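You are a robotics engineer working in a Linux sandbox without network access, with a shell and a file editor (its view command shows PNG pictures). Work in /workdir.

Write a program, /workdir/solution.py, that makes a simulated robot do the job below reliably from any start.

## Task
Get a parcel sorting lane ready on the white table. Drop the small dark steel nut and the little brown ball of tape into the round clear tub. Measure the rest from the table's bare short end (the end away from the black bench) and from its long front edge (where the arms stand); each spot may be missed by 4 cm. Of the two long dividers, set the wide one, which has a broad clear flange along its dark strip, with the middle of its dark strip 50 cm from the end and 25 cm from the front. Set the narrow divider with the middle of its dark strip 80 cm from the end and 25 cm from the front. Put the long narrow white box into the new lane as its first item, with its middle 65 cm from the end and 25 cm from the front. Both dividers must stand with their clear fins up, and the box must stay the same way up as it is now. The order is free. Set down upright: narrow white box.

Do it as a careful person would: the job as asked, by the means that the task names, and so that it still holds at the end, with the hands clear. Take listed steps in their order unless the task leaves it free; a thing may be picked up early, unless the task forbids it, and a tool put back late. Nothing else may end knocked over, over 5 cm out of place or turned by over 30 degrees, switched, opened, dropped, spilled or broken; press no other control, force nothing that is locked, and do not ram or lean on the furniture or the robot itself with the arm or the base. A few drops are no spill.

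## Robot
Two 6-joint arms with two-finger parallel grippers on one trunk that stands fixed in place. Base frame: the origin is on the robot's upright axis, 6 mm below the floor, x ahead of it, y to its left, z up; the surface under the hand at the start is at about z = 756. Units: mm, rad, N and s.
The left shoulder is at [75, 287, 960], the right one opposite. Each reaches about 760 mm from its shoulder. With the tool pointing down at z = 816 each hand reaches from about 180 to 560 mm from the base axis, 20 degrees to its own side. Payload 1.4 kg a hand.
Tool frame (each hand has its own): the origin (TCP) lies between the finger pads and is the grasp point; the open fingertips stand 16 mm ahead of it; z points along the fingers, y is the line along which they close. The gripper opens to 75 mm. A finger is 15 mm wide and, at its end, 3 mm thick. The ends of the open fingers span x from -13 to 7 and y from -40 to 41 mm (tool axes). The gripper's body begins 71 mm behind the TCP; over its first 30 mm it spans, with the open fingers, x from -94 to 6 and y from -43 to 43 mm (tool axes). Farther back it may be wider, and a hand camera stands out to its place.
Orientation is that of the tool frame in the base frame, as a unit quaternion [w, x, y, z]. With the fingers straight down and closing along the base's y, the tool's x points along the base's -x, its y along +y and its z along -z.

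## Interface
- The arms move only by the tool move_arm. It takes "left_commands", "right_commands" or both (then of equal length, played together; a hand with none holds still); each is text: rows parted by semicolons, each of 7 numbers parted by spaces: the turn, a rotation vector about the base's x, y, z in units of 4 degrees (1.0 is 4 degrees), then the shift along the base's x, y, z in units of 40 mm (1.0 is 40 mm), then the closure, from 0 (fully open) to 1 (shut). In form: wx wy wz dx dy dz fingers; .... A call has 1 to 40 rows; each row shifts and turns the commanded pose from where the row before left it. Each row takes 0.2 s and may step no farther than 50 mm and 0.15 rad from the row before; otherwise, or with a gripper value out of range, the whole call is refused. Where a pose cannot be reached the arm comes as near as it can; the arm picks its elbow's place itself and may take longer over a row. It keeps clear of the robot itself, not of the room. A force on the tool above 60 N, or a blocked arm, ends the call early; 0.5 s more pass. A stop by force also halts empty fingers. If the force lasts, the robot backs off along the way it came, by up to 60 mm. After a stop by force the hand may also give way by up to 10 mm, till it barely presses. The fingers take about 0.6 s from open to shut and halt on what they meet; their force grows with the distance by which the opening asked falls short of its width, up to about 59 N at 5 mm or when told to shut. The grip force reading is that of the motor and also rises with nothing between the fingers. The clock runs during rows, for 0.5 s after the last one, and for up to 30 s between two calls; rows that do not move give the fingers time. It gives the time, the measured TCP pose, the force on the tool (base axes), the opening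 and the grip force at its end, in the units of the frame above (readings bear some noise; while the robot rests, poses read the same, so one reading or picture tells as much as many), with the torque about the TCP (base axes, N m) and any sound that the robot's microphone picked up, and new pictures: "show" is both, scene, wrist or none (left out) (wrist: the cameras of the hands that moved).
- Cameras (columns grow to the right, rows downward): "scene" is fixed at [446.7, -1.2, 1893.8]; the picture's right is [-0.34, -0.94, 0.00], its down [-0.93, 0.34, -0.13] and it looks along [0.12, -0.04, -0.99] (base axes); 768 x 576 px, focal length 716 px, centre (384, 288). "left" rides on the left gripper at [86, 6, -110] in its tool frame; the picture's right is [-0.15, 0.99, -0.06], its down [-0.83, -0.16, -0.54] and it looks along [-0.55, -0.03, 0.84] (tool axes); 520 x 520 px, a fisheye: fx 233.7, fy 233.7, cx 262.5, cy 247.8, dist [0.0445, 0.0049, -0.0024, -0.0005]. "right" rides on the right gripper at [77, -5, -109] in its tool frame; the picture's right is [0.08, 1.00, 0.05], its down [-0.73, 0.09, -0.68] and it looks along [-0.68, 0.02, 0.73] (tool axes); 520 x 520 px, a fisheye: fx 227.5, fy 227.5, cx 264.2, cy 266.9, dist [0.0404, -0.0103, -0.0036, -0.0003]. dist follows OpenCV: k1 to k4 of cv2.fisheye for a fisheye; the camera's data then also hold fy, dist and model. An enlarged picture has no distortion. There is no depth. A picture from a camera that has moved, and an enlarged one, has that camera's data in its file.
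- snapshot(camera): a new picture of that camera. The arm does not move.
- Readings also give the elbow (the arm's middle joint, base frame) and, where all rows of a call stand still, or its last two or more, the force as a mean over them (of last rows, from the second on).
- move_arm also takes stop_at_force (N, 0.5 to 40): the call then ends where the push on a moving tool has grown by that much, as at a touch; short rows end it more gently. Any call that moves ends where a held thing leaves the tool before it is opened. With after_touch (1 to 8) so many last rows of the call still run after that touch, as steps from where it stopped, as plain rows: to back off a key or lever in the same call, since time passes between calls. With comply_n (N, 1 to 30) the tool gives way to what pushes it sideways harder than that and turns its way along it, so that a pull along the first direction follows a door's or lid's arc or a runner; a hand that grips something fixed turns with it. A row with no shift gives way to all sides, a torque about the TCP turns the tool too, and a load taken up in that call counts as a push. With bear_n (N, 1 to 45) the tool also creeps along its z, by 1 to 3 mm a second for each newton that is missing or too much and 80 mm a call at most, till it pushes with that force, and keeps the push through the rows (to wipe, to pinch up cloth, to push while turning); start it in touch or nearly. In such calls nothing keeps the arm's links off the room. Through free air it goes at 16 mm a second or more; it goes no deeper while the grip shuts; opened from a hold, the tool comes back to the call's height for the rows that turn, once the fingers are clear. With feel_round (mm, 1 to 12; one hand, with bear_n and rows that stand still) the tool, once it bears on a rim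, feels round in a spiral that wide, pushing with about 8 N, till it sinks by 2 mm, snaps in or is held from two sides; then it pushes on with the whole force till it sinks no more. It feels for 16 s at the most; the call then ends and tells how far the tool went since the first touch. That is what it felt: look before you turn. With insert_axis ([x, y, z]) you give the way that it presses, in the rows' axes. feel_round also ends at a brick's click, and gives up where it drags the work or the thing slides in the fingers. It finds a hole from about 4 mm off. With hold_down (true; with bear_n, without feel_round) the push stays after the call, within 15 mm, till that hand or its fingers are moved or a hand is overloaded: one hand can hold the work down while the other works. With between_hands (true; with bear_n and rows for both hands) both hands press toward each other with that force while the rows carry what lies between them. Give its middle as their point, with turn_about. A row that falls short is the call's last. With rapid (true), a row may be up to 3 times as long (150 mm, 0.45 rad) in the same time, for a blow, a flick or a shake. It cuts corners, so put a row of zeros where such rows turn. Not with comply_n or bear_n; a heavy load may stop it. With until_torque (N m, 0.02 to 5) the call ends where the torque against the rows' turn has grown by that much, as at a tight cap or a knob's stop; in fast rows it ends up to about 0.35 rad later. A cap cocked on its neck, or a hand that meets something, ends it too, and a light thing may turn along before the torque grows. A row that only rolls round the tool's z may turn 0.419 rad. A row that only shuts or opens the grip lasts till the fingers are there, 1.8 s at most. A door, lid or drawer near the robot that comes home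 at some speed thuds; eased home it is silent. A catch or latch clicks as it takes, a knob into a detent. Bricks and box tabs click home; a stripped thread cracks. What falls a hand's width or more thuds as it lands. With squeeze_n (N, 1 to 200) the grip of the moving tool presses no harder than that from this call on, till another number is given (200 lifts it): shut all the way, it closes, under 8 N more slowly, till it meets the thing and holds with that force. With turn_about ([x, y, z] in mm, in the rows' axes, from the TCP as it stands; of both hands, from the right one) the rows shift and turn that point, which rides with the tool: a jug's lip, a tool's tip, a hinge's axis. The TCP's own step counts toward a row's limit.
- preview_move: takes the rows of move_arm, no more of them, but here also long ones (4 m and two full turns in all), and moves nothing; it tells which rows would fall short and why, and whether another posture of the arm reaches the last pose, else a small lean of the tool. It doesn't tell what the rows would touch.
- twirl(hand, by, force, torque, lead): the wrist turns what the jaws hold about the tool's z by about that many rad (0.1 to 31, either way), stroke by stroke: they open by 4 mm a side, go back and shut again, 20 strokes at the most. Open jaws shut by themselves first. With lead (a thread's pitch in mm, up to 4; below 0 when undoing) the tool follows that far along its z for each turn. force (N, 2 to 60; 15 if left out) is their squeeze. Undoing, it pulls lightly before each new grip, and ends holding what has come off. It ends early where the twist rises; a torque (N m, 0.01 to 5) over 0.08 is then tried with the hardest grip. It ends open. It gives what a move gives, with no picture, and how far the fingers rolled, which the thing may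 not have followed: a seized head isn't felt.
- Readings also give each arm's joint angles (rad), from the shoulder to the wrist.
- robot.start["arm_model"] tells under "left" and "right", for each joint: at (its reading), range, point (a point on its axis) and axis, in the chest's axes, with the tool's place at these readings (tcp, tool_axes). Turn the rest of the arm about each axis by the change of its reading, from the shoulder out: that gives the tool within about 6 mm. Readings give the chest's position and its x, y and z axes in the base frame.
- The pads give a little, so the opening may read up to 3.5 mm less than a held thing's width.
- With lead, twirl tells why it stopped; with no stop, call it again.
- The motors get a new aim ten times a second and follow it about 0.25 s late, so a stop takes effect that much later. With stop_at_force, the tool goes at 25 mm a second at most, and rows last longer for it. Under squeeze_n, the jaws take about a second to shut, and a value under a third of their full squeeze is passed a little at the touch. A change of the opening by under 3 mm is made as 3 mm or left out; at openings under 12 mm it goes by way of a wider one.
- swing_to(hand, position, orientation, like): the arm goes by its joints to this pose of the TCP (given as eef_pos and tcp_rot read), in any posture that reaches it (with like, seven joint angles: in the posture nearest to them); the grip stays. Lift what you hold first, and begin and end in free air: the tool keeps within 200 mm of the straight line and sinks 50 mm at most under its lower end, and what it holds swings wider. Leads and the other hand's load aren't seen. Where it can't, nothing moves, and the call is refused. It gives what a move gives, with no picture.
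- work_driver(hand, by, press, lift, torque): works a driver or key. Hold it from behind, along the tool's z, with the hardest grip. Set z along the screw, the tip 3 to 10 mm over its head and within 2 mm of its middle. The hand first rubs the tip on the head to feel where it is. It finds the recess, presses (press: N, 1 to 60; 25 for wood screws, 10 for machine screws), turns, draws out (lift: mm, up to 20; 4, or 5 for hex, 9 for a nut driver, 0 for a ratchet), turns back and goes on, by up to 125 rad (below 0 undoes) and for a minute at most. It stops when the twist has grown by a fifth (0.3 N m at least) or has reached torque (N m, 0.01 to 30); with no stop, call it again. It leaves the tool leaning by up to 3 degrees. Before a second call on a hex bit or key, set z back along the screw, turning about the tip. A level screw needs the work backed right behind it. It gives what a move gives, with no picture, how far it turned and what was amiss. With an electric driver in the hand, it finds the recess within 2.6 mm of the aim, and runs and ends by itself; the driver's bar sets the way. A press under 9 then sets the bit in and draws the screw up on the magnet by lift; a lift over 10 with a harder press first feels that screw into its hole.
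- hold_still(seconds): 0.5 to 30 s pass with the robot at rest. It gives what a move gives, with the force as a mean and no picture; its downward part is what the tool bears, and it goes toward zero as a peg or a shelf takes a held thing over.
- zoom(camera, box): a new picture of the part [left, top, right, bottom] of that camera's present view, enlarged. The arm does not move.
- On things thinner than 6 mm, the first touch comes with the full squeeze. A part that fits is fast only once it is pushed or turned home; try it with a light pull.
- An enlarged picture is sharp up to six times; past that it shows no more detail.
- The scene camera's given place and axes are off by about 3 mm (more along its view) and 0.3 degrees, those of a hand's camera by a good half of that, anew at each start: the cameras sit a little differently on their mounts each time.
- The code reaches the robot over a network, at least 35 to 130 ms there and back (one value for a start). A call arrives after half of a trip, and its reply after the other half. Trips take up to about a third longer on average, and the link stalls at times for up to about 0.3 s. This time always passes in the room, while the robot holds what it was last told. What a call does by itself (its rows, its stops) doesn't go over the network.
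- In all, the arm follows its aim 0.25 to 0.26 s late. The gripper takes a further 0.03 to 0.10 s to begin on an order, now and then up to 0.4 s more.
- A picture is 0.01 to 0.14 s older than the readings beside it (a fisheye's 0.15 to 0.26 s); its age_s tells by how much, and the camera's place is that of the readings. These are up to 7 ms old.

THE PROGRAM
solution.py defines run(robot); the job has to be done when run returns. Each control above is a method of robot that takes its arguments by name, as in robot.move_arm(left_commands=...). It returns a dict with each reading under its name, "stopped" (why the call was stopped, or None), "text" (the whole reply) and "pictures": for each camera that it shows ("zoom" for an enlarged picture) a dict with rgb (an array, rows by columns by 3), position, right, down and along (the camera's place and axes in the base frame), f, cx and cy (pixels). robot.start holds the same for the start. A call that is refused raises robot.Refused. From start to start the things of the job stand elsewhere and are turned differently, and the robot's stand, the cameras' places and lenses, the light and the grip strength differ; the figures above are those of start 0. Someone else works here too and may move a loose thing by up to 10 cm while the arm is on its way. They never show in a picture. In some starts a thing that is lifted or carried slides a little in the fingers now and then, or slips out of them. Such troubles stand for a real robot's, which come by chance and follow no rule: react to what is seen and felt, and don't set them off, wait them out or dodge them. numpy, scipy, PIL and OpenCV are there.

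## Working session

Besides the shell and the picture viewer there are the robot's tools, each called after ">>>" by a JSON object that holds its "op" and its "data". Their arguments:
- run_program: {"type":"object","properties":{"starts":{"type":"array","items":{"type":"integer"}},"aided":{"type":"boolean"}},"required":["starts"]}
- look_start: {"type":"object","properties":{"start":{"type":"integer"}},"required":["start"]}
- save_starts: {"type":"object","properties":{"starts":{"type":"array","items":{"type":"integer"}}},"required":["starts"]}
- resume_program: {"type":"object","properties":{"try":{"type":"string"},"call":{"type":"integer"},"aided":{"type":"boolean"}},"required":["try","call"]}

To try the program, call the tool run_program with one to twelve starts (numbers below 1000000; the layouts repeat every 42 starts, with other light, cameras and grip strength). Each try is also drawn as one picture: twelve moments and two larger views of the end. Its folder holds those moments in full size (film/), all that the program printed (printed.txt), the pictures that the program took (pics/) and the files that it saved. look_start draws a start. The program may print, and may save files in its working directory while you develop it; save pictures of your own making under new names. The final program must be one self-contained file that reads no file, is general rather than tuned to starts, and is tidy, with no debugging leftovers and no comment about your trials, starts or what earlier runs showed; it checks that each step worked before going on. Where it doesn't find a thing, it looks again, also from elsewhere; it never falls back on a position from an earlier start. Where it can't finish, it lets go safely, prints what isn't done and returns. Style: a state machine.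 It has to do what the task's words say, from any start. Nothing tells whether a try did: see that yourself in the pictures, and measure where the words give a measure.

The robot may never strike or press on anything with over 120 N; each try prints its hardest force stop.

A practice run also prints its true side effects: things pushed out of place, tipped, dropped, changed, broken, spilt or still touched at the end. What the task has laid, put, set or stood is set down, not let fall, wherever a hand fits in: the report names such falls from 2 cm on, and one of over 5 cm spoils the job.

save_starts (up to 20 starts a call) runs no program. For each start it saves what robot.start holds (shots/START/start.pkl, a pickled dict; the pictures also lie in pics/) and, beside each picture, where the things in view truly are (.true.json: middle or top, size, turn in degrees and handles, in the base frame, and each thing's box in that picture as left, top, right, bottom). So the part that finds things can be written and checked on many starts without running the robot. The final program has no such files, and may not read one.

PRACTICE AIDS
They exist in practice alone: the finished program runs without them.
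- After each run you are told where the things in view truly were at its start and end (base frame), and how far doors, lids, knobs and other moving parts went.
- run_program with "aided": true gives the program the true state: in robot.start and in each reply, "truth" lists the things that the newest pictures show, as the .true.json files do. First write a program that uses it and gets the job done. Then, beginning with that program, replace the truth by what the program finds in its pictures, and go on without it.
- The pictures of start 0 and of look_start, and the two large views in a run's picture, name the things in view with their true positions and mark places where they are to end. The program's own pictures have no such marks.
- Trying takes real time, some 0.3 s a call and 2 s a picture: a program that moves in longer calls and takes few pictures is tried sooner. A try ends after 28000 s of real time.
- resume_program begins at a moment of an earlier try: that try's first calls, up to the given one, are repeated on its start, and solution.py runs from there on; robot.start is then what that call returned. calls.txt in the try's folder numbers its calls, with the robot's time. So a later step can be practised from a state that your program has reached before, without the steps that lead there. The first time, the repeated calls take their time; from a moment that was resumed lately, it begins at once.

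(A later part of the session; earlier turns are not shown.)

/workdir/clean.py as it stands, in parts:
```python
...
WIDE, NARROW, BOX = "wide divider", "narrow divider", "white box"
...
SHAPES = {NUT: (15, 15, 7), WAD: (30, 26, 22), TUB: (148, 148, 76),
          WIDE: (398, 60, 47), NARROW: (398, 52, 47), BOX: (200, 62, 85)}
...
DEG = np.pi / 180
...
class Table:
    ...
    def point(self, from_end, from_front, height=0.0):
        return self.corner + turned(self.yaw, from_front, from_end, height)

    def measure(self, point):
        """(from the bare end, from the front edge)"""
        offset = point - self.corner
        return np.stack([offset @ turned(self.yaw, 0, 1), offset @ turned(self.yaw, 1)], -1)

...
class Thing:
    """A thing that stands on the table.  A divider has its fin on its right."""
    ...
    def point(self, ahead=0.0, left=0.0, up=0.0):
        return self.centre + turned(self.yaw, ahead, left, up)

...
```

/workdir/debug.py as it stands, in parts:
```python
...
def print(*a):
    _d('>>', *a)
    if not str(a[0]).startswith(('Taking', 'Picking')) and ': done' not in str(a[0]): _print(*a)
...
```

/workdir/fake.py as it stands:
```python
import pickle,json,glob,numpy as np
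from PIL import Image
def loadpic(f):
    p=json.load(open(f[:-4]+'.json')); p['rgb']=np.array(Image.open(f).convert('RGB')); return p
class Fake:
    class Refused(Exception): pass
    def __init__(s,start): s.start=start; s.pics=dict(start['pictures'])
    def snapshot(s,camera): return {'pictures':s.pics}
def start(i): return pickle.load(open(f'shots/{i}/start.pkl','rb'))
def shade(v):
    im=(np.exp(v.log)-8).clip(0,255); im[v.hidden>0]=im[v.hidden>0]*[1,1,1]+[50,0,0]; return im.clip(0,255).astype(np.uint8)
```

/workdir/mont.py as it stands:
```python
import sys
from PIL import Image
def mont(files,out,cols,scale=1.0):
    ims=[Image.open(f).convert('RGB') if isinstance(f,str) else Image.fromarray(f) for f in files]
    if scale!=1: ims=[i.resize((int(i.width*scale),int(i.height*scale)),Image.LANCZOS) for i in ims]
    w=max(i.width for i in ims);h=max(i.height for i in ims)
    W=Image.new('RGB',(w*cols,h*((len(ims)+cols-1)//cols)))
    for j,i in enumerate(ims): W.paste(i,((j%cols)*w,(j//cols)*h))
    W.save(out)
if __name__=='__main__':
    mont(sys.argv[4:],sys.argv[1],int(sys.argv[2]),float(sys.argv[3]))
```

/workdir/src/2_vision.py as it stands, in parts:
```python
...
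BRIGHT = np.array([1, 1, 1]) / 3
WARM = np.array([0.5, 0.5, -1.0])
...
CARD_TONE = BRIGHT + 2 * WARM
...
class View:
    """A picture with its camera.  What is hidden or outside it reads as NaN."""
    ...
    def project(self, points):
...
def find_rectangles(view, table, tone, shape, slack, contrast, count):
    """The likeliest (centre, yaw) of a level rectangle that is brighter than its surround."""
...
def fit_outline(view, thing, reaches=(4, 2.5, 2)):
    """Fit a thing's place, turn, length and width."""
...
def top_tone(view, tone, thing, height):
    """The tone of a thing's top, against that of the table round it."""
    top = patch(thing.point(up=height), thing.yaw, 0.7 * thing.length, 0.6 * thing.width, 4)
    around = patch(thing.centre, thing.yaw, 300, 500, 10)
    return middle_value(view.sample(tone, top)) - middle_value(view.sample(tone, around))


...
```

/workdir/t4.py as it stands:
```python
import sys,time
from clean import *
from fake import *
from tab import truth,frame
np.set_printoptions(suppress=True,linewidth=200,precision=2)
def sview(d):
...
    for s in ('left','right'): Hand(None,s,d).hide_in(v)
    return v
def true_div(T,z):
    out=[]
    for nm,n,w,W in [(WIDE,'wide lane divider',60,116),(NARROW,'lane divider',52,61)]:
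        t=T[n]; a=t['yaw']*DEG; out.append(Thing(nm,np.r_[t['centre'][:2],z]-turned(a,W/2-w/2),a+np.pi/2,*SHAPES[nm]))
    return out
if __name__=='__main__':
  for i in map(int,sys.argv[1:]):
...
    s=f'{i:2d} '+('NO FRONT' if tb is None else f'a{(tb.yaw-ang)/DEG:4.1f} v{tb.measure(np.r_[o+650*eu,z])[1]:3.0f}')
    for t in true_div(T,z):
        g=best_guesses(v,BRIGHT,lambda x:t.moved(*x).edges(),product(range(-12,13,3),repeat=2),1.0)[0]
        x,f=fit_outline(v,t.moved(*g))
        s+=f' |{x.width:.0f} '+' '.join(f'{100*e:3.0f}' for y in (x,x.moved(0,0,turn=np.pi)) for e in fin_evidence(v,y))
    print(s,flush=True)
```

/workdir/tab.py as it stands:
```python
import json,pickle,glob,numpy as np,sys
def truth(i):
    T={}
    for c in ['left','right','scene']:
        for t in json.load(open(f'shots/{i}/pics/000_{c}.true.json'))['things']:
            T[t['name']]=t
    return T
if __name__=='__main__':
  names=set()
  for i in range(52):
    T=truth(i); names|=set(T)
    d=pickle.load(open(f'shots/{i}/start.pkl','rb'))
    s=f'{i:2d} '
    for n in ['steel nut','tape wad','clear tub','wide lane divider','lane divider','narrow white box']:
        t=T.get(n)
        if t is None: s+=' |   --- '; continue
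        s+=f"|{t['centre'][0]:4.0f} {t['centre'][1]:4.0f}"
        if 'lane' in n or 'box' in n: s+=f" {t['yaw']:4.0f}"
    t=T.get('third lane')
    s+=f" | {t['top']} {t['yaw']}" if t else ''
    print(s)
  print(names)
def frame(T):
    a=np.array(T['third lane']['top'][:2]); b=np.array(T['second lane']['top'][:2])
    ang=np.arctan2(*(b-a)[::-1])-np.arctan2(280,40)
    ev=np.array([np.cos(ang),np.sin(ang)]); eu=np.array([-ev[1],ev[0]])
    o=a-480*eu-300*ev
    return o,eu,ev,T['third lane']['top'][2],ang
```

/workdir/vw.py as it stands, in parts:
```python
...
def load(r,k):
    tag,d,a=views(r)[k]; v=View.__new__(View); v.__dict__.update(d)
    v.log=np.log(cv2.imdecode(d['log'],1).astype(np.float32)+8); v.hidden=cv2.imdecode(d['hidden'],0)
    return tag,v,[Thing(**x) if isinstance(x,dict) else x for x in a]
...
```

```bash
cd /workdir && grep -n "" runs/010_start7/log.txt | sed -n '/plan white/,$p' | cut -c1-200 | head -90; ls runs/010_start7 runs/010_start7/film | head -40
```

```text
112: plan white box left turn 0 back 20 lean 0 roll -22 n 52 to [650. 250.] lift 22.0 22.0
113:>> Taking the white box with the left hand.
114:   follow l 8 [644.1 353.3 940.3] err [-5.3 -0.6  2.3] [-0.2 -0.3 -0.4] w 75.0 F [-8.  -0.8 -2.1] 
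115:   follow l 1 [644.1 353.3 876.3] err [1.1 2.2 0.4] [-0.2  0.5  0.3] w 75.0 F [ 0.6 -0.3  0.8] 
116:  close white box (([ 10. ,   6.1, -10.1]), (3.1), (55.2)) ['58/98', '57/98', '68/98'] [v14]
117:   follow l 1 [650.5 354.3 853.2] err [-0.4  0.4  2.2] [ 0.2 -0.1  0.5] w 75.0 F [-7.2 -0.2  0.3] 
118:  close white box (([-0.6, -0.9, -0.8]), (-2.8), (56.5)) ['54/89', '55/90', '49/90'] [v15]
119:   follow l 1 [649.3 354.7 852.4] err [3.2 0.1 1.3] [ 0.  -0.4  0.6] w 75.0 F [ 6.3 -0.1  1. ] 
120:   follow l 1 [649.3 354.7 852.4] err [ -2.4  -1.7 -13.8] [-0.2  1.2  0.2] w 75.0 F [-3.8 -1.  -1. ] 
121:   follow l 1 [649.3 354.7 852.4] err [ 3.1 -1.3  9.6] [ 0.1 -0.5 -0.1] w 75.0 F [ 0.  -0.5 -0.8] 
122:   follow l 1 [649.3 354.7 852.4] err [ -2.5  -1.3 -12.9] [-0.2  1.1 -0.1] w 75.0 F [ 5.6  0.8 -1. ] 
123:   follow l 1 [649.3 354.7 852.4] err [-0.8 -0.2 -1.7] [-0.1  0.1  0.1] w 75.0 F [-0.3 -0.4 -1.5] 
124:   follow l 1 [649.3 354.7 852.4] err [ 0.6 -0.4  3. ] [-0.1 -0.3  0.2] w 75.0 F [-0.2 -0.1 -1.8] 
125:   follow l 1 [658.6 357.5 828.4] err [ 2.7 -0.9 14.7] [-0.  -1.4  0.1] w 75.0 F [-11.9  -1.6  -1. ] 
126:   follow l 1 [665.5 359.6 810.4] err [-2.3  1.  -1.7] [-0.2  0.1  0.3] w 75.0 F [0.2 0.2 0.9] 
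127:   follow l 1 [665.5 359.6 810.4] err [-0.1  1.1  2. ] [-0.1 -0.4  0.2] w 75.0 F [-6.6 -1.1  1.7] 
128:   fingers 0 -> 68.9 11.4 [665.1 360.7 809.8]
129:   follow l 1 [665.1 360.7 831.8] err [  0.   0. -22.] [0. 0. 0.] w 68.9 F [ 1.7 -1.   1. ] REACH
130:   follow l 1 [665.1 360.7 831.8] err [ -2.7  -0.7 -21. ] [-0.2  0.6  0.1] w 68.7 F [ 2.4  0.3 -1.2] REACH
131:   follow l 1 [665.1 360.7 831.8] err [-6.3 -1.  -6.7] [-0.1  1.   0. ] w 68.7 F [-3.9 -0.7 -0.5] REACH
132:   follow l 1 [665.1 360.7 831.8] err [ -6.5  -1.6 -13.3] [-0.2  1.3  0.1] w 68.7 F [-0.9 -0.7 -2. ] 
133:   follow l 5 [590.2 371.7 831.8] err [ 3.1  1.  12.2] [-0.7 -0.8  0.6] w 65.8 F [-4.4 -1.9 -0.8] 
134:   follow l 5 [533.8 372.8 831.8] err [ 3.4  1.3 -8.8] [-0.1  0.3  0.2] w 64.0 F [ 3.5  0.9 -2.4] 
135:   follow l 5 [449.  375.2 831.8] err [1.3 1.  3.3] [-0.9  0.3  0.3] w 63.3 F [ 5.5  1.1 -1.9] 
136:   follow l 5 [369.1 379.  831.8] err [4.5 1.5 2. ] [-0.8 -0.6  0.5] w 63.0 F [ 5.1  2.5 -1.5] 
137:   follow l 5 [295.2 365.5 831.8] err [-1.5 -0.7  2.6] [-0.1 -0.1  0.4] w 62.9 F [ 4.   1.6 -2.8] 
138:   follow l 5 [290.1 337.5 831.8] err [ 1.6 -1.6  0.4] [-0.1 -0.4 -0.4] w 62.2 F [ 4.5  1.4 -3.2] 
139:   follow l 5 [298.  258.1 831.8] err [-2.   2.7  3.9] [ 0.3 -0.1 -0.1] w 62.2 F [-3.7  2.4  0.5] 
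140:   follow l 5 [296.7 175.4 831.8] err [-2.8  2.4  0.1] [ 0.   0.8 -0.2] w 61.9 F [ 2.2  0.5 -1.8] 
141:   follow l 5 [376.   94.3 831.8] err [ 1.2  0.3 -0.3] [ 0.5 -0.3  0.3] w 61.7 F [-5.   2.8 -1.1] 
142:   follow l 5 [459.9  10.9 831.8] err [-2.6 -0.8 -1.6] [-0.2  0.6  0.3] w 61.7 F [-8.5  5.1 -0.7] 
143:   follow l 1 [478.9  -3.  831.8] err [-0.4  1.  -2. ] [-0.1 -0.   0.4] w 61.7 F [-8.4  4.6 -2.4] 
144:   follow l 1 [478.9  -3.  831.8] err [ 0.7  0.3 -0.9] [0.1 0.1 0.4] w 61.7 F [-6.1  3.6 -1.5] 
145:   follow l 1 [478.9  -3.  805.8] err [ 3.2 -3.4 10.3] [-0.5 -0.9  0.1] w 61.2 F [ 6.6 -3.3  2.2] 
146:   nudge -5.0 [482.3  -6.3 815.6] F [-2.1  1.6  2.8]
147:   nudge -5.0 [482.5  -6.4 815.5] F [ 5.6 -1.3  5.2]
148:   nudge -5.0 [482.4  -6.6 815.3] F [-0.8  1.   6.4]
149:   nudge -5.0 [482.5  -6.4 815.1] F [ 6.9 -2.8  8.5]
150:   nudge 20.0 [482.6  -6.8 815.8] F [-10.7   5.7  -0.1]
151:   fingers 75.0 -> 75.0 0.0 [482.7  -6.8 815.9]
152:   follow l 1 [479.7  22.6 885.9] err [ -2.7  -2.8 -14.5] [ 0.7  0.5 -0.1] w 75.0 F [ 2.3 -2.5 -0.2] 
153:   follow l 1 [443.9  42.1 960.3] err [ 4.8 -0.2  0.5] [-0.   0.3  0.1] w 75.0 F [ 0.  -1.6 -1. ] 
154:   follow l 8 [ 50.6 534.8 960.3] err [0.9 2.3 7.4] [ 0.8 -1.2  0.2] w 75.0 F [1.  3.4 1.4] 
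155:  again white box None ['9/84'] [v16]
156: survey 275.7 wide [519. 252.]-0 narro[870. 359.]-0 tub[277. 414.]-4 white[1402.  364.]2 tub:['ball of tape', 'steel nut']
157: plan narrow divider left turn 0 back 0 lean 28 roll 0 n 8 to [800. 250.] lift 22.0 22.0
158:>> Taking the narrow divider with the left hand.
159:   follow l 8 [563.  194.  940.3] err [-4.3 -3.3  6.1] [-0.1 -0.4 -0.4] w 44.9 F [-8.1  3.2 -2. ] 
160:   follow l 1 [563.  194.  837.3] err [ 0.7 -1.1  6. ] [ 0.  -0.4 -0. ] w 44.9 F [ 0.8 -0.9  0.9] 
161:   follow l 1 [563.  194.  837.3] err [ 0.9  2.3 -2.1] [0.1 0.3 0.4] w 44.9 F [-3.4  0.7  0.3] 
162:  close narrow divider (([-0.3,  4.3, -0.3]), (-0.9), (52.0)) ['25/30', '25/30', '25/30'] [v17]
163:   follow l 1 [569.4 194.8 824.3] err [-1.3  0.9  1.1] [0.2 0.2 0.7] w 44.9 F [-2.5 -0.4  3.1] 
164:   follow l 1 [582.1 195.5 800.3] err [-2.4 -0.  -4.9] [0.2 0.5 0.4] w 44.9 F [-6.8  1.1  2.1] 
165:   follow l 1 [591.7 196.  782.3] err [ 0.8 -0.9  2.1] [-0.2 -0.  -0. ] w 44.9 F [-7.   1.5  0.8] 
166:   follow l 1 [591.7 196.  782.3] err [ 2.1 -1.   2.2] [-0.3 -0.3 -0. ] w 44.9 F [-1.2 -0.8  1.9] 
167:   fingers 0 -> 2.5 58.8 [597.2 196.9 789.1]
168:   follow l 1 [597.2 196.9 811.1] err [ -2.9   0.8 -19. ] [0.3 1.1 0.1] w 2.5 F [-3.3  0.6 -1.9] 
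169:   follow l 1 [597.2 196.9 811.1] err [ -8.1   1.9 -12.5] [0.6 2.7 0.2] w 2.5 F [-1.3  0.8 -4.1] 
170:   follow l 1 [597.2 196.9 811.1] err [ 0.8 -0.9  0.3] [-0.4 -0.1  0.2] w 2.5 F [ 7.5 -2.1 -2.2] 
171:   follow l 5 [522.6 127.2 811.1] err [ 2.7 -1.3  4.3] [-0.1  0.1 -0.2] w 2.5 F [ 7.  -2.5 -2.7] 
172:   follow l 2 [494.2 118.9 811.1] err [-1.   1.2  0.3] [-0.1 -0.2  0.1] w 2.5 F [ 6.2 -2.7 -2.6] 
173:   follow l 1 [494.2 118.9 811.1] err [-2.9  1.8  0.2] [0.  0.4 0.3] w 2.5 F [-1.1  1.1 -3.2] 
174:   follow l 1 [494.2 118.9 785.1] err [ 7.1 -3.1 15.3] [-0.9 -1.4  0.5] w 2.5 F [0.5 0.8 1.1] 
175:   nudge -5.0 [501.  116.1 798.6] F [ 0.3 -1.1  0.2]
176:   nudge -5.0 [501.  116.  798.2] F [-0.2  0.4  3.4]
177:   nudge -5.0 [500.8 115.2 797.6] F [-0.7  0.7  5.6]
178:   nudge -5.0 [501.8 114.6 793.2] F [0.5 0.  5.4]
179:   nudge -5.0 [503.  114.3 788.5] F [ 1.3 -0.8  5.2]
180:   nudge -5.0 [503.5 114.1 786.5] F [ 0.3 -0.1  7.1]
181:   nudge -5.0 [503.5 114.  786.2] F [ 0.3 -0.2 10.5]
182:   nudge -5.0 [503.7 114.3 785.8] F [-1.4  0.1 12.5]
183:   nudge 13.299999999999955 [503.8 114.4 786.3] F [ 3.8 -2.7  5.6]
184:   fingers 44.0 -> 44.1 0.0 [503.8 114.5 786.9]
185:   follow l 1 [461.5 114.1 856.9] err [  0.8   0.6 -16.3] [0.3 0.  0.5] w 44.1 F [ 4.9 -2.6 -0.4] 
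186:   follow l 1 [462.3 114.7 960.3] err [ -3.5   2.4 -11.1] [0.7 1.  0.4] w 44.1 F [ 0.3  0.3 -2.1] 
187:   follow l 8 [ 50.6 534.8 960.3] err [ 2.   1.3 12.5] [ 0.9 -0.   0.6] w 44.1 F [0.9 2.5 1. ] 
188:  again narrow divider [ 11.7 -16.7   0. ] ['62/63'] [v18]
189: survey 332.2 wide [519. 252.]-0 narro[782. 260.]1 tub[276. 414.]-4 white[1399.  364.]3 tub:['ball of tape', 'steel nut']
190: plan narrow divider left turn 0 back 0 lean 15 roll 0 n 2 to [800. 250.] lift 22.0 22.0
191:>> Taking the narrow divider with the left hand.
192:   follow l 8 [486.2 100.  940.3] err [-0.3 -4.2  3.5] [-1.  -0.5 -0.2] w 44.1 F [-7.   3.9 -2.9] 
193:   follow l 1 [486.2 100.  837.3] err [ 2.8 -2.5  2.5] [-0.1 -0.2  0.2] w 44.1 F [ 1.3 -0.2  2.1] 
194:  close narrow divider (([-0.3,  2.5, -5. ]), (0.3), (52.0)) ['21/27', '22/27', '22/27'] [v19]
195:   follow l 1 [489.8 100.2 824.3] err [-3.6  0.5 -1.9] [0.2 0.6 0. ] w 44.1 F [-5.6  1.5  1.2] 
196:   follow l 1 [496.2 100.8 800.3] err [0.4 0.6 1.3] [-0.  -0.2  0.4] w 44.1 F [-1.9  0.4  0.5] 
197:   follow l 1 [501.  101.3 782.3] err [ 1.2  0.3 -1.3] [0.2 0.1 0.5] w 44.1 F [-6.5  2.8  1.6] 
198:   follow l 1 [501.  101.3 782.3] err [ 0.9 -0.1 -1.1] [0.  0.  0.1] w 44.1 F [-5.9  2.6  0.8] 
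199:   fingers 0 -> 2.7 58.8 [502.4 104.7 782.5]
200:   follow l 1 [502.4 104.7 804.5] err [ -3.4   1.  -18.5] [0.1 0.8 0. ] w 2.7 F [ 0.3 -0.4 -3.2] 
201:   follow l 1 [502.4 104.7 804.5] err [-4.   0.3 -1.8] [ 0.2  1.5 -0. ] w 2.7 F [ 0.  -0.5 -3.4] 
runs/010_start7:
calls.txt
film
film.png
log.txt
pics
printed.txt
solution.py
views.pkl

runs/010_start7/film:
00_0s.png
01_30s.png
02_53s.png
03_77s.png
04_105s.png
05_124s.png
06_159s.png
07_194s.png
08_260s.png
09_293s.png
10_365s.png
11_377s.png
```

```bash
cd /workdir && grep -n "" runs/010_start31/log.txt | sed -n '/plan white/,$p' | grep -v nudge | cut -c1-170 | head -120
```

```text
129: plan white box left turn 0 back -20 lean 28 roll -22 n 54 to [650. 250.] lift 22.0 22.0
130:>> Taking the white box with the left hand.
131:   follow l 8 [580.3 234.5 929. ] err [-1.7 -2.3  2.2] [-1.2 -0.4 -0.6] w 75.0 F [-6.4  3.2 -1.8] 
132:   follow l 1 [588.3 233.5 865. ] err [1.2 0.5 4.7] [ 0.1 -0.   0. ] w 75.0 F [ 0.2 -0.4  1.7] 
133:  close white box (([-8.4, -1.2,  1.7]), (-0.5), (55.7)) ['63/96', '62/96', '63/96'] [v15]
134:   follow l 1 [592.  241.9 853.7] err [ -4.8  -0.3 -15.7] [0.5 1.4 0.2] w 75.0 F [ 7.7 -3.1 -0.5] 
135:   follow l 1 [592.  241.9 853.7] err [-0.3  0.9 -1.8] [0.2 0.3 0.1] w 75.0 F [ 0.1  0.  -1.4] 
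136:  close white box (([ 3. ,  1.3, -3.2]), (0.2), (57.1)) ['63/89', '67/93', '52/98'] [v16]
137:   follow l 1 [592.1 241.9 850.5] err [ 1.4 -0.6  6.3] [-0.  -0.8 -0. ] w 75.0 F [-4.2 -0.1 -1.2] 
138:   follow l 1 [592.1 241.9 850.5] err [2.6 0.  5.6] [ 0.  -1.  -0.1] w 75.0 F [ 3.6 -1.2 -0.3] 
139:   follow l 1 [592.1 241.9 850.5] err [0.2 0.5 5.8] [ 0.1 -0.3  0. ] w 75.0 F [ 1.  -1.2  0.1] 
140:   follow l 1 [592.1 241.9 850.5] err [ 1.  -0.1  1.7] [ 0.1 -0.3 -0. ] w 75.0 F [-0.3  0.1  1.4] 
141:   follow l 1 [592.1 241.9 850.5] err [-0.6  0.1 -1.1] [0.2 0.3 0.2] w 75.0 F [1.6 0.  0.6] 
142:   follow l 1 [599.3 257.1 826.5] err [ 0.1 -0.4  1.6] [ 0.1 -0.2  0.4] w 75.0 F [ 0.1 -0.6  2.7] 
143:   follow l 1 [604.6 268.5 808.5] err [-0.5  0.9  1.2] [ 0.1 -0.  -0.3] w 75.0 F [-0.4 -0.3  2.3] 
144:   follow l 1 [604.6 268.5 808.5] err [-1.8  1.  -3.7] [0.  0.5 0. ] w 75.0 F [-4.8  0.5  1.3] 
145:   follow l 1 [604.6 268.5 808.5] err [-0.1  0.3 -1.5] [-0.   0.6 -0. ] w 75.0 F [-5.9  1.5  0.3] 
146:   fingers 0 -> 70.8 9.5 [602.8 268.8 802.2]
147:   follow l 1 [602.8 268.8 824.2] err [ -7.8   0.3 -14. ] [0.2 2.5 0. ] w 70.6 F [-6.4  1.4 -3.8] 
148:   follow l 1 [602.8 268.8 824.2] err [ -4.1  -0.5 -11.4] [ 0.2  1.6 -0.1] w 70.6 F [ 1.2 -0.2 -5.7] 
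149:   follow l 1 [602.8 268.8 824.2] err [ 0.8  0.1 -0.4] [-0.1  0.2  0.1] w 70.6 F [ 5.8 -1.2 -4.8] 
150:   follow l 5 [615.  284.7 824.2] err [-0.1 -0.4  2.2] [-2.1  0.6  0.5] w 70.6 F [ 7.4 -1.1 -3.6] 
151:   follow l 5 [608.3 281.  824.2] err [-1.3  0.1 -2. ] [-1.9  1.   0.2] w 70.6 F [ 6.7 -0.1 -4.4] 
152:   follow l 5 [534.1 279.8 824.2] err [7.5 2.7 8.7] [-1.9 -0.8  0.2] w 70.6 F [ 3.3 -0.2 -4.5] 
153:   follow l 5 [454.6 277.2 824.2] err [ 3.5 -0.5  4.7] [-0.7 -0.5 -0.1] w 70.6 F [ 4.5 -0.3 -4.5] 
154:   follow l 5 [401.5 272.7 824.2] err [3.4 2.1 7.3] [-0.4 -0.5 -0.2] w 70.6 F [-4.2 -0.8 -2.5] 
155:>> CARRY: the left arm was stopped: stopped in row 11 (left hand): the held thing left the tool; the commanded pose is now the measured one
162:   fingers 75.0 -> 75.0 0.0 [344.7 233.7 808.4]
163:   follow l 1 [366.9 287.5 883.4] err [ -0.8   1.3 -12.1] [ 1.1 -0.5 -1.5] w 75.0 F [-0.6  0.2 -1.5] 
164:   follow l 1 [366.2 288.8 949. ] err [ 1.8  0.5 -0.3] [ 0.6 -0.3 -0.2] w 75.0 F [ 2.  -0.8 -0.8] 
165:   follow l 8 [ 68.2 534.9 949. ] err [1.  0.1 4.1] [ 0.4 -0.  -0.6] w 75.0 F [ 0.9 -3.2 -1.4] 
166:  again white box None ['14/84'] [v17]
167: survey 267.7 wide [516. 249.]-1 narro[881. 348.]-0 tub[361. 380.]6 white[1023.   71.]107 tub:['ball of tape', 'steel nut']
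168: plan white box left turn 3 back 20 lean 28 roll -8 n 25 to [650. 250.] lift 22.0 22.0
169:>> Taking the white box with the left hand.
170:   follow l 8 [337.6 308.7 929. ] err [-0.3  4.1  0.8] [ 0.9 -0.5  0.9] w 75.0 F [0.6 0.5 1.1] 
171:   follow l 1 [337.6 308.7 865. ] err [ 2.1 -0.1  1.5] [-0.2  0.1  0.1] w 75.0 F [0.7 0.1 2.1] 
172:  close white box (([ 2.1, -7.4,  5.2]), (-0.6), (56.3)) ['92/98', '92/98', '92/98'] [v18]
173:   follow l 1 [337.5 301.5 857.1] err [-1.1 -0.9 -0.9] [-0.1 -0.  -0.3] w 75.0 F [ 1.1  1.5 -0.3] 
174:   follow l 1 [337.5 301.5 857.1] err [-1.3 -0.8 -0.8] [-0.1  0.  -0.3] w 75.0 F [-1.3 -0.1  0.5] 
175:   follow l 1 [337.5 301.5 857.1] err [-0.6 -0.7 -0.3] [-0.1  0.2 -0. ] w 75.0 F [-3.4 -0.4  0.4] 
176:  close white box (([-0.2,  0.4, -0.6]), (0.2), (56.3)) ['90/98', '92/98', '91/98'] [v19]
177:   follow l 1 [337.4 301.5 856.5] err [ 0.5 -0.  -0. ] [-0.   0.1  0.1] w 75.0 F [-0.3 -0.7 -0.2] 
178:   follow l 1 [336.5 288.2 832.5] err [2.1 2.7 2.7] [ 0.3 -0.4  0.1] w 75.0 F [-0.4  0.8  0.9] 
179:   follow l 1 [335.8 278.2 814.5] err [ 0.3 -0.   0.5] [ 0.2 -0.5 -0. ] w 75.0 F [1.  1.5 1.4] 
180:   follow l 1 [335.8 278.2 814.5] err [-1.6 -0.4 -1.3] [0.1 0.3 0.3] w 75.0 F [-1.5  2.2  0.5] 
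181:   fingers 0 -> 61.4 7.5 [334.1 277.6 812.3]
182:   follow l 1 [334.1 277.6 834.3] err [-4.7 -0.7 -9.1] [-0.1  1.4 -0.1] w 61.4 F [-0.6 -0.4 -4.3] 
183:   follow l 1 [334.1 277.6 834.3] err [ 1.  -0.1  1.4] [ 0.3  0.  -0.1] w 61.4 F [ 0.9  0.6 -3.6] 
184:   follow l 5 [331.6 214.6 834.3] err [1.9 2.8 0. ] [ 0.4 -0.3 -0.2] w 61.4 F [ 3.9  1.2 -3.7] 
185:   follow l 5 [321.5 134.7 834.3] err [-3.   0.1 -1.2] [0.4 0.4 0.2] w 61.4 F [ 3.2 -1.6 -4.1] 
186:   follow l 5 [337.7  48.8 834.3] err [-5.2  6.   0.6] [1.  0.2 0.3] w 61.4 F [-2.2  3.5 -1.9] 
187:   follow l 5 [402.5 -46.6 834.3] err [ 1.2 -0.5 -2.2] [ 1.1 -0.7 -0.2] w 61.4 F [-4.9  5.2 -2.5] 
188:>> CARRY: the left arm was stopped: stopped in row 9 (left hand): the held thing left the tool; the commanded pose is now the measured one
195:   fingers 75.0 -> 74.4 0.1 [ 488.9 -158.6  842.4]
196:   follow l 1 [ 431.3 -128.9  917.4] err [-22.1  26.4 -50.6] [ 7.1  6.7 -0.7] w 74.6 F [ 4.8 -5.1  0.5] 
197:   follow l 1 [ 409.2 -102.5  949. ] err [-1.3  1.9 -6.6] [0.9 0.7 0. ] w 74.6 F [ 1.1 -0.3 -1.5] 
198:   follow l 8 [ 68.2 534.9 949. ] err [-0.3  0.  12.4] [ 1.4 -0.6  0.9] w 74.6 F [ 0.3  1.6 -1. ] 
199:  again white box None ['8/84'] [v20]
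200: survey 323.0 wide [516. 249.]-1 narro[881. 348.]-0 tub[361. 380.]6 white[663. 186.]6 tub:['ball of tape', 'steel nut']
201: plan white box right turn 0 back 0 lean 0 roll 0 n 5 to [650. 250.] lift 22.0 22.0
202:>> Taking the white box with the right hand.
203:   follow r 8 [ 417.2 -110.7  929. ] err [-0.5  1.   3.3] [ 0.2 -0.5 -0. ] w 75.0 F [-5.6 -3.1 -2. ] 
204:   follow r 1 [ 417.2 -110.7  865. ] err [1.3 1.1 1.7] [ 0.3 -0.6 -0.1] w 75.0 F [-0.8 -0.3  1. ] 
205:  close white box (([-0.8,  1. , -8. ]), (-0.2), (56.1)) ['84/84', '84/84', '84/84'] [v21]
206:   follow r 1 [ 417.2 -110.7  843.9] err [ 1.1 -0.4 -0.7] [-0.2  0.2  0. ] w 75.0 F [0.8 0.  1.7] 
207:  close white box (([-0.1,  0.6, -0.6]), (0.0), (56.2)) ['84/84', '84/84', '84/84'] [v22]
208:   follow r 1 [ 417.2 -110.7  843.4] err [-0.2 -0.7 -0.8] [-0.3  0.3  0.1] w 75.0 F [1.1 0.5 1.9] 
209:   follow r 1 [ 417.2 -110.7  819.4] err [1.5 0.9 3.8] [ 0.3 -0.6  0.1] w 75.0 F [0.2 0.6 2.3] 
210:   follow r 1 [ 417.2 -110.7  801.4] err [-1.1 -0.8 -1.7] [-0.2  0.1 -0.2] w 75.0 F [-1.6  0.1  1.4] 
211:   follow r 1 [ 417.2 -110.7  801.4] err [-2.2 -1.1 -2.3] [-0.2  0.3 -0.2] w 75.0 F [-4.2 -1.5  0.7] 
212:   fingers 0 -> 57.4 12.6 [ 415.5 -111.4  798.6]
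213:   follow r 1 [ 415.5 -111.4  820.6] err [ -4.2  -3.  -15.4] [-0.7  1.4 -0.1] w 57.4 F [ 0.2  1.2 -4.6] 
214:   follow r 1 [ 415.5 -111.4  820.6] err [-0.1 -1.5 -2.9] [-0.4  0.5 -0.1] w 57.4 F [ 3.9  2.  -5.2] 
215:>> CARRY: the right arm was stopped: stopped in row 6 (right hand): the held thing left the tool; the commanded pose is now the measured one
222:   fingers 75.0 -> 74.6 0.0 [ 486.6 -120.1  830.3]
223:   follow r 1 [ 481.6 -122.7  905.3] err [ -9.6  -4.4 -41.1] [-1.6  3.6 -0. ] w 74.8 F [ 0.2  0.9 -1.5] 
224:   follow r 1 [ 472.  -127.1  949. ] err [2.7 0.2 5.1] [-0.1 -1.  -0.1] w 74.8 F [-6.7 -2.3 -3.4] 
225:   follow r 8 [  44.5 -534.5  949. ] err [ 1.7 -4.1  4.1] [-0.6  0.4 -0. ] w 74.8 F [ 0.7 -1.8 -0.9] 
226:  again white box [ 12.  -16.8   0. ] ['84/84'] [v23]
227: survey 363.3 wide [516. 249.]-1 narro[881. 348.]-0 tub[361. 380.]6 white[632. 215.]1 tub:['ball of tape', 'steel nut']
228: plan white box right turn 0 back 0 lean 0 roll 0 n 3 to [650. 250.] lift 22.0 22.0
229:>> Taking the white box with the right hand.
230:   follow r 8 [ 443.5 -145.1  929. ] err [0.1 0.4 2.1] [ 0.4 -0.9  0.3] w 74.8 F [1.4 0.2 1.3] 
231:   follow r 1 [ 443.5 -145.1  865. ] err [1.4 1.  4.2] [0.1 0.1 0. ] w 74.8 F [ 1.  -0.6  2.1] 
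232:  close white box (([ 0.9, -0.4, -8.1]), (-0.1), (55.9)) ['81/84', '81/84', '65/84'] [v24]
233:   follow r 1 [ 443.5 -145.1  843.8] err [1.6 1.4 0.7] [ 0.2 -0.3 -0.1] w 74.8 F [ 0.4 -0.1  2.1] 
234:   follow r 1 [ 443.5 -145.1  843.8] err [-0.3  0.7 -0.7] [-0.2  0.2 -0. ] w 74.8 F [0.2 0.  0.6] 
235:  close white box (([ 0. , -0.1, -1. ]), (-0.0), (56.1)) ['82/84', '83/84', '83/84'] [v25]
236:   follow r 1 [ 443.5 -145.1  842.8] err [-2.2 -0.3 -2.7] [-0.2  0.5 -0. ] w 74.8 F [1.  0.5 1.2] 
237:   follow r 1 [ 443.5 -145.1  818.8] err [1.3 0.5 3.2] [ 0.1 -0.5 -0.2] w 74.8 F [0.8 0.8 2. ] 
238:   follow r 1 [ 443.5 -145.1  800.8] err [-1.4  0.2 -1.7] [-0.3  0.1  0.1] w 74.8 F [-6.  -3.2  1.6] 
239:   follow r 1 [ 443.5 -145.1  800.8] err [-0.2 -0.6 -2.2] [-0.2 -0.  -0.2] w 74.8 F [ 0.3  0.2 -0.1] 
240:   fingers 0 -> 57.6 11.1 [ 443.3 -146.1  798.6]
241:   follow r 1 [ 443.3 -146.1  820.6] err [ -6.8  -2.5 -16.4] [-0.7  1.9  0.1] w 57.6 F [-1.5 -1.4 -4.8] 
242:   follow r 1 [ 443.3 -146.1  820.6] err [ 1.3  0.5 -1. ] [-0.2  0.1 -0.1] w 57.6 F [ 1.3  1.  -5.4] 
243:   follow r 2 [ 479.5 -131.2  820.6] err [2.4 1.2 7.8] [ 0.4 -1.3  0.4] w 57.6 F [-8.3 -3.1 -3.6] 
244:   follow r 1 [ 479.5 -131.2  820.6] err [1.3 0.2 1.9] [-0.1 -0.3 -0.1] w 57.6 F [-7.1 -2.7 -3. ] 
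245:   follow r 1 [ 479.5 -131.2  794.6] err [ 1.4 -0.   5.6] [ 0.1 -0.5 -0.3] w 57.6 F [-0.1  0.1 -0.3] 
250:   fingers 75.0 -> 74.6 0.0 [ 480.2 -130.3  801.2]
251:   follow r 1 [ 479.5 -130.2  871.2] err [ -2.7  -2.1 -11.6] [-0.5  1.3 -0.1] w 74.6 F [-0.2  0.7 -1.9] 
252:   follow r 1 [ 469.3 -135.3  949. ] err [3.3 1.1 3.1] [ 0.2 -0.8 -0.1] w 74.6 F [-3.5 -1.1 -3. ] 
253:   follow r 8 [  44.5 -534.5  949. ] err [ 0.4 -3.9  6.2] [-0.4 -0.2 -0.3] w 74.6 F [-1.5 -5.   1.4] 
254: survey 401.5 wide [516. 249.]-1 narro[881. 348.]-0 tub[361. 380.]6 white[649. 250.]-0 tub:['ball of tape', 'steel nut']
255: plan narrow divider left turn 0 back 40 lean 28 roll 0 n 7 to [800. 250.] lift 22.0 22.0
256:>> Taking the narrow divider with the left hand.
257:   follow l 8 [528.6  67.3 929. ] err [-1.3  2.2  3.1] [-0.2 -0.6 -0.1] w 44.9 F [-8.   4.8 -2.7] 
258:   follow l 1 [528.6  67.3 826. ] err [ 3.2 -2.1  4.7] [-0.2  0.  -0.2] w 44.9 F [ 0.2 -0.2  1. ] 
259:   follow l 1 [528.6  67.3 826. ] err [-1.9  1.3 -5.6] [0.2 0.6 0.3] w 44.9 F [ 1.4 -0.6  0.1] 
260:  close narrow divider (([ 0.9,  9. , -4.5]), (-0.5), (51.9)) ['28/29', '21/29', '28/29'] [v26]
261:   follow l 1 [535.3  67.1 813. ] err [-0.5 -4.6  4.2] [-0.  -0.5  0.5] w 44.9 F [-1.4 -0.4  1.9] 
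262:   follow l 1 [535.3  67.1 813. ] err [ 0.   0.1 -0.9] [ 0.5 -0.   0.1] w 44.9 F [-3.   0.7  1.1] 
263:   follow l 1 [548.   65.7 789. ] err [-3.  2. -1.] [ 0.1  0.4 -0.2] w 44.9 F [-6.4  0.9  0.5] 
264:   follow l 1 [557.5  64.6 771. ] err [ 2.9 -1.5 -0.8] [-0.2 -0.3  0.1] w 44.9 F [-11.7   5.2   1.8] 
265:   follow l 1 [557.5  64.6 771. ] err [-0.8  0.5 -5.8] [0.1 0.3 0.1] w 44.9 F [-0.3 -0.2 -0.4] 
266:   follow l 1 [557.5  64.6 771. ] err [-1.1  0.7 -5.6] [0.2 0.3 0.1] w 44.9 F [ 2.3 -1.9 -1.3] 
267:   fingers 0 -> 2.6 58.4 [557.   65.6 765.6]
268:   follow l 1 [557.   65.6 787.6] err [ -7.2   3.5 -12.6] [0.9 1.7 0.1] w 2.6 F [ 0.1  0.8 -3.1] 
269:   follow l 1 [557.   65.6 787.6] err [-1.9 -0.2  2.2] [-0.2  0.5 -0.1] w 2.6 F [ 2.5 -2.  -3.2] 
270:   follow l 5 [469.5  -6.3 787.6] err [1.9 1.1 5. ] [-0.1  0.1 -0.6] w 2.6 F [ 2.7 -2.5 -3.3] 
```

```bash
cd /workdir && cat t1.py; ls shots/7 shots/7/pics; python -c "
import json,glob
for t in json.load(open(glob.glob('shots/7/pics/*scene.true.json')[0])): print(str(t)[:230])
" ; python vw.py 010_7:16,14,15
```

```text
from t4 import *
def report(i,v):
    T=truth(i); o,eu,ev,z,ang=frame(T); tb=Table(np.r_[o,z],ang)
    s=f'{i:2d}'
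    st=find_dividers(v,tb)
    for x,t in zip(st,true_div(T,z)):
        s+=f' |{norm(x.centre-t.centre):3.0f} {wrap(x.yaw-t.yaw)/DEG:2.0f} {x.width:.0f}'
    if len(st)<2: s+=' STRIPS MISSING'
    b=find_box(v,tb,st); t=T['narrow white box']
    s+=' |'+('NONE' if b is None else f"{norm(b.centre[:2]-t['centre'][:2]):3.0f}")
    c=find_tub(v,tb,st); t=T['clear tub']
    s+=' |'+('NONE' if c is None else f"{norm(c.centre[:2]-t['centre'][:2]):3.0f}")
    oth=st+[x for x in (b,) if x]
    for n,tn in [(NUT,'steel nut'),(WAD,'tape wad')]:
        P=patch(tb.point(600,300),tb.yaw,590,1180,1.5)
        f=find_small(v,n,P,1.5,oth)
        s+=' |'+(f"{norm(f.centre[:2]-T[tn]['centre'][:2]) if tn in T else 999:3.0f} {find_small.score:.1f}" if f else '  ?')
        if f and find_small(v,n,P,1.5,oth+[replace(f,length=50)]): s+=f' ({find_small.score:.1f})'
    print(s,flush=True)
if __name__=='__main__':
  for i in map(int,sys.argv[1:]): report(i,sview(start(i)))
shots/7:
pics
start.pkl

shots/7/pics:
000_left.json
000_left.png
000_left.true.json
000_right.json
000_right.png
000_right.true.json
000_scene.json
000_scene.png
000_scene.true.json
time_s
things
```

View /workdir/view/a.png

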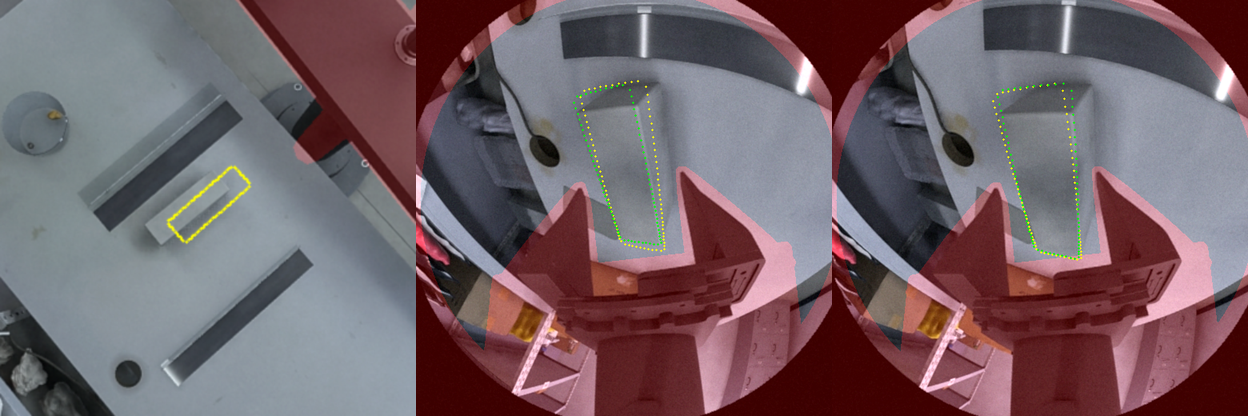

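```bash
cd /workdir && cat t4.py | head -40; grep table runs/010_start7/log.txt; python - <<'E'
import json,glob
for t in json.load(open('shots/7/pics/000_scene.true.json'))['things']: print(str(t)[:200])
from vw import *
tag,v,a=load('010_7',16); print(a[0])
import re
l=[x for x in open('runs/010_start7/log.txt') if x.startswith(' table')][0]
n=[float(x) for x in re.findall(r'-?\d+\.?\d*',l)]
tb=Table(np.array(n[:3]),n[3]*DEG,n[4])
for centre, yaw in find_rectangles(v, tb, CARD_TONE, SHAPES[BOX], (1, 4), 0.12, 8):
    box, fit = fit_outline(v, Thing(BOX, centre, yaw, *SHAPES[BOX]), (6, 4, 2.5, 2))
    print(tb.measure(box.centre), round(box.length),round(box.width), '%.2f %.2f tone %.2f warm %.2f bright %.2f'%(fit.support, fit.seen.mean(), top_tone(v,CARD_TONE,box,box.height),top_tone(v,WARM,box,box.height),top_tone(v,BRIGHT,box,box.height)))
E
```

```text
import sys,time
from clean import *
from fake import *
from tab import truth,frame
np.set_printoptions(suppress=True,linewidth=200,precision=2)
def sview(d):
    v=View(d['pictures']['scene']); v.hide(np.array(list(product(*PLATE.T))),6); v.hide([[0,0,0],[0,0,1700]],55)
    for s in ('left','right'): Hand(None,s,d).hide_in(v)
    return v
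def true_div(T,z):
    out=[]
    for nm,n,w,W in [(WIDE,'wide lane divider',60,116),(NARROW,'lane divider',52,61)]:
        t=T[n]; a=t['yaw']*DEG; out.append(Thing(nm,np.r_[t['centre'][:2],z]-turned(a,W/2-w/2),a+np.pi/2,*SHAPES[nm]))
    return out
if __name__=='__main__':
  for i in map(int,sys.argv[1:]):
    d=start(i); T=truth(i); o,eu,ev,z,ang=frame(T); v=sview(d); tb=find_long_edges(v,z)
    s=f'{i:2d} '+('NO FRONT' if tb is None else f'a{(tb.yaw-ang)/DEG:4.1f} v{tb.measure(np.r_[o+650*eu,z])[1]:3.0f}')
    for t in true_div(T,z):
        g=best_guesses(v,BRIGHT,lambda x:t.moved(*x).edges(),product(range(-12,13,3),repeat=2),1.0)[0]
        x,f=fit_outline(v,t.moved(*g))
        s+=f' |{x.width:.0f} '+' '.join(f'{100*e:3.0f}' for y in (x,x.moved(0,0,turn=np.pi)) for e in fin_evidence(v,y))
    print(s,flush=True)
 table [ 297.1 -668.6  750.3] 4.29 694 True
{'name': 'clear tub', 'centre': [691.0, -356.0, 783.0], 'size': [139.0, 135.0, 80.0], 'yaw': 171.0, 'tilt': 0, 'foot_top_z': [743.0, 823.0], 'box': [227, 197, 283, 251]}
{'name': 'tape wad', 'centre': [512.0, -136.0, 753.0], 'size': [32.0, 28.0, 23.0], 'yaw': 148.0, 'tilt': 28, 'foot_top_z': [734.0, 772.0], 'box': [358, 251, 367, 260]}
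{'name': 'wide lane divider', 'centre': [543.0, 66.0, 767.0], 'size': [116.0, 398.0, 47.0], 'yaw': -71.0, 'tilt': 0, 'foot_top_z': [743.0, 790.0], 'box': [339, 250, 456, 397]}
{'name': 'third lane', 'top': [561.0, -167.0, 743.0], 'size': [200.0, 540.0], 'yaw': -86.0}
{'name': 'narrow white box', 'centre': [662.0, 391.0, 786.0], 'size': [58.0, 186.0, 87.0], 'yaw': 16.0, 'tilt': 0, 'foot_top_z': [743.0, 830.0], 'box': [402, 420, 479, 493]}
{'name': 'second lane edge', 'top': [481.0, -32.0, 743.0], 'size': [90.0, 440.0], 'yaw': -86.0}
{'name': 'lane divider', 'centre': [587.0, 234.0, 767.0], 'size': [61.0, 398.0, 47.0], 'yaw': -86.0, 'tilt': 0, 'foot_top_z': [743.0, 790.0], 'box': [359, 326, 486, 443]}
{'name': 'second lane', 'top': [580.0, 115.0, 743.0], 'size': [200.0, 440.0], 'yaw': -86.0}
Thing(name='white box', centre=array([497.7,  -1.7, 750.3]), yaw=np.float64(0.07492834492874814), length=np.float64(181.36684187472764), width=np.float64(56.130339447059114), height=85)
[625.  288.1] 183 54 0.99 1.00 tone 0.08 warm 0.03 bright 0.04
[1401.9  363.9] 204 50 0.79 0.56 tone 0.59 warm 0.41 bright -0.20
[991.6 669.2] 200 62 0.48 1.00 tone -0.95 warm 0.02 bright -0.97
[520.6 202.8] 210 64 0.70 1.00 tone -0.78 warm -0.05 bright -0.65
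[1067.1   -4.4] 204 62 0.69 0.70 tone -0.00 warm 0.06 bright -0.02
[1476.   347.2] 199 56 0.85 0.32 tone 0.34 warm 0.30 bright -0.26
[-297.6   79.4] 196 61 0.94 0.20 tone -0.48 warm -0.08 bright -0.27
[156.4 625. ] 215 56 0.60 1.00 tone 0.05 warm 0.01 bright 0.12
```

```bash
cd /workdir && cat tab.py fake.py mont.py; python - <<'E'
from t4 import *
R={}
for i in range(52):
    T=truth(i); o,eu,ev,z,ang=frame(T); tb=Table(np.r_[o,z],ang)
    for n,t in T.items():
        if 'centre' in t: R.setdefault(n,[]).append(tb.measure(np.array(t['centre'])))
for n,a in R.items(): a=np.array(a); print(n,len(a),a.min(0),a.max(0))
ims=[]
for i in (7,9):
    T=truth(i); o,eu,ev,z,ang=frame(T); tb=Table(np.r_[o,z],ang); d=start(i); v=View(d['pictures']['scene'])
    P=tb.point(np.arange(1700,-300,-2.0)[None,:],np.arange(800,-100,-2.0)[:,None])
    im=cv2.remap(d['pictures']['scene']['rgb'],v.project(P).astype(np.float32),None,cv2.INTER_LINEAR)
    for u in range(0,1700,200): cv2.putText(im,str(u),((1700-u)//2,440),0,0.4,(255,0,0)); cv2.line(im,((1700-u)//2,420),((1700-u)//2,450),(255,0,0))
    ims.append(im)
cv2.imwrite('view/a.png',np.vstack(ims)[...,::-1])
E
```

```text
import json,pickle,glob,numpy as np,sys
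def truth(i):
    T={}
    for c in ['left','right','scene']:
        for t in json.load(open(f'shots/{i}/pics/000_{c}.true.json'))['things']:
            T[t['name']]=t
    return T
if __name__=='__main__':
  names=set()
  for i in range(52):
    T=truth(i); names|=set(T)
    d=pickle.load(open(f'shots/{i}/start.pkl','rb'))
    s=f'{i:2d} '
    for n in ['steel nut','tape wad','clear tub','wide lane divider','lane divider','narrow white box']:
        t=T.get(n)
        if t is None: s+=' |   --- '; continue
        s+=f"|{t['centre'][0]:4.0f} {t['centre'][1]:4.0f}"
        if 'lane' in n or 'box' in n: s+=f" {t['yaw']:4.0f}"
    t=T.get('third lane')
    s+=f" | {t['top']} {t['yaw']}" if t else ''
    print(s)
  print(names)
def frame(T):
    a=np.array(T['third lane']['top'][:2]); b=np.array(T['second lane']['top'][:2])
    ang=np.arctan2(*(b-a)[::-1])-np.arctan2(280,40)
    ev=np.array([np.cos(ang),np.sin(ang)]); eu=np.array([-ev[1],ev[0]])
    o=a-480*eu-300*ev
    return o,eu,ev,T['third lane']['top'][2],ang
import pickle,json,glob,numpy as np
from PIL import Image
def loadpic(f):
    p=json.load(open(f[:-4]+'.json')); p['rgb']=np.array(Image.open(f).convert('RGB')); return p
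class Fake:
    class Refused(Exception): pass
    def __init__(s,start): s.start=start; s.pics=dict(start['pictures'])
    def snapshot(s,camera): return {'pictures':s.pics}
def start(i): return pickle.load(open(f'shots/{i}/start.pkl','rb'))
def shade(v):
    im=(np.exp(v.log)-8).clip(0,255); im[v.hidden>0]=im[v.hidden>0]*[1,1,1]+[50,0,0]; return im.clip(0,255).astype(np.uint8)
import sys
from PIL import Image
def mont(files,out,cols,scale=1.0):
    ims=[Image.open(f).convert('RGB') if isinstance(f,str) else Image.fromarray(f) for f in files]
    if scale!=1: ims=[i.resize((int(i.width*scale),int(i.height*scale)),Image.LANCZOS) for i in ims]
    w=max(i.width for i in ims);h=max(i.height for i in ims)
    W=Image.new('RGB',(w*cols,h*((len(ims)+cols-1)//cols)))
    for j,i in enumerate(ims): W.paste(i,((j%cols)*w,(j//cols)*h))
    W.save(out)
if __name__=='__main__':
    mont(sys.argv[4:],sys.argv[1],int(sys.argv[2]),float(sys.argv[3]))
steel nut 40 [342.9   63.26] [585.86 439.25]
clear tub 52 [185.36 160.42] [428.8  477.19]
tape wad 52 [385.5  39.4] [661.33 419.86]
wide lane divider 52 [692.02 150.09] [792.77 421.82]
narrow white box 52 [976.78 150.91] [1074.26  453.55]
lane divider 52 [874.19 149.69] [936.4  405.38]
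```

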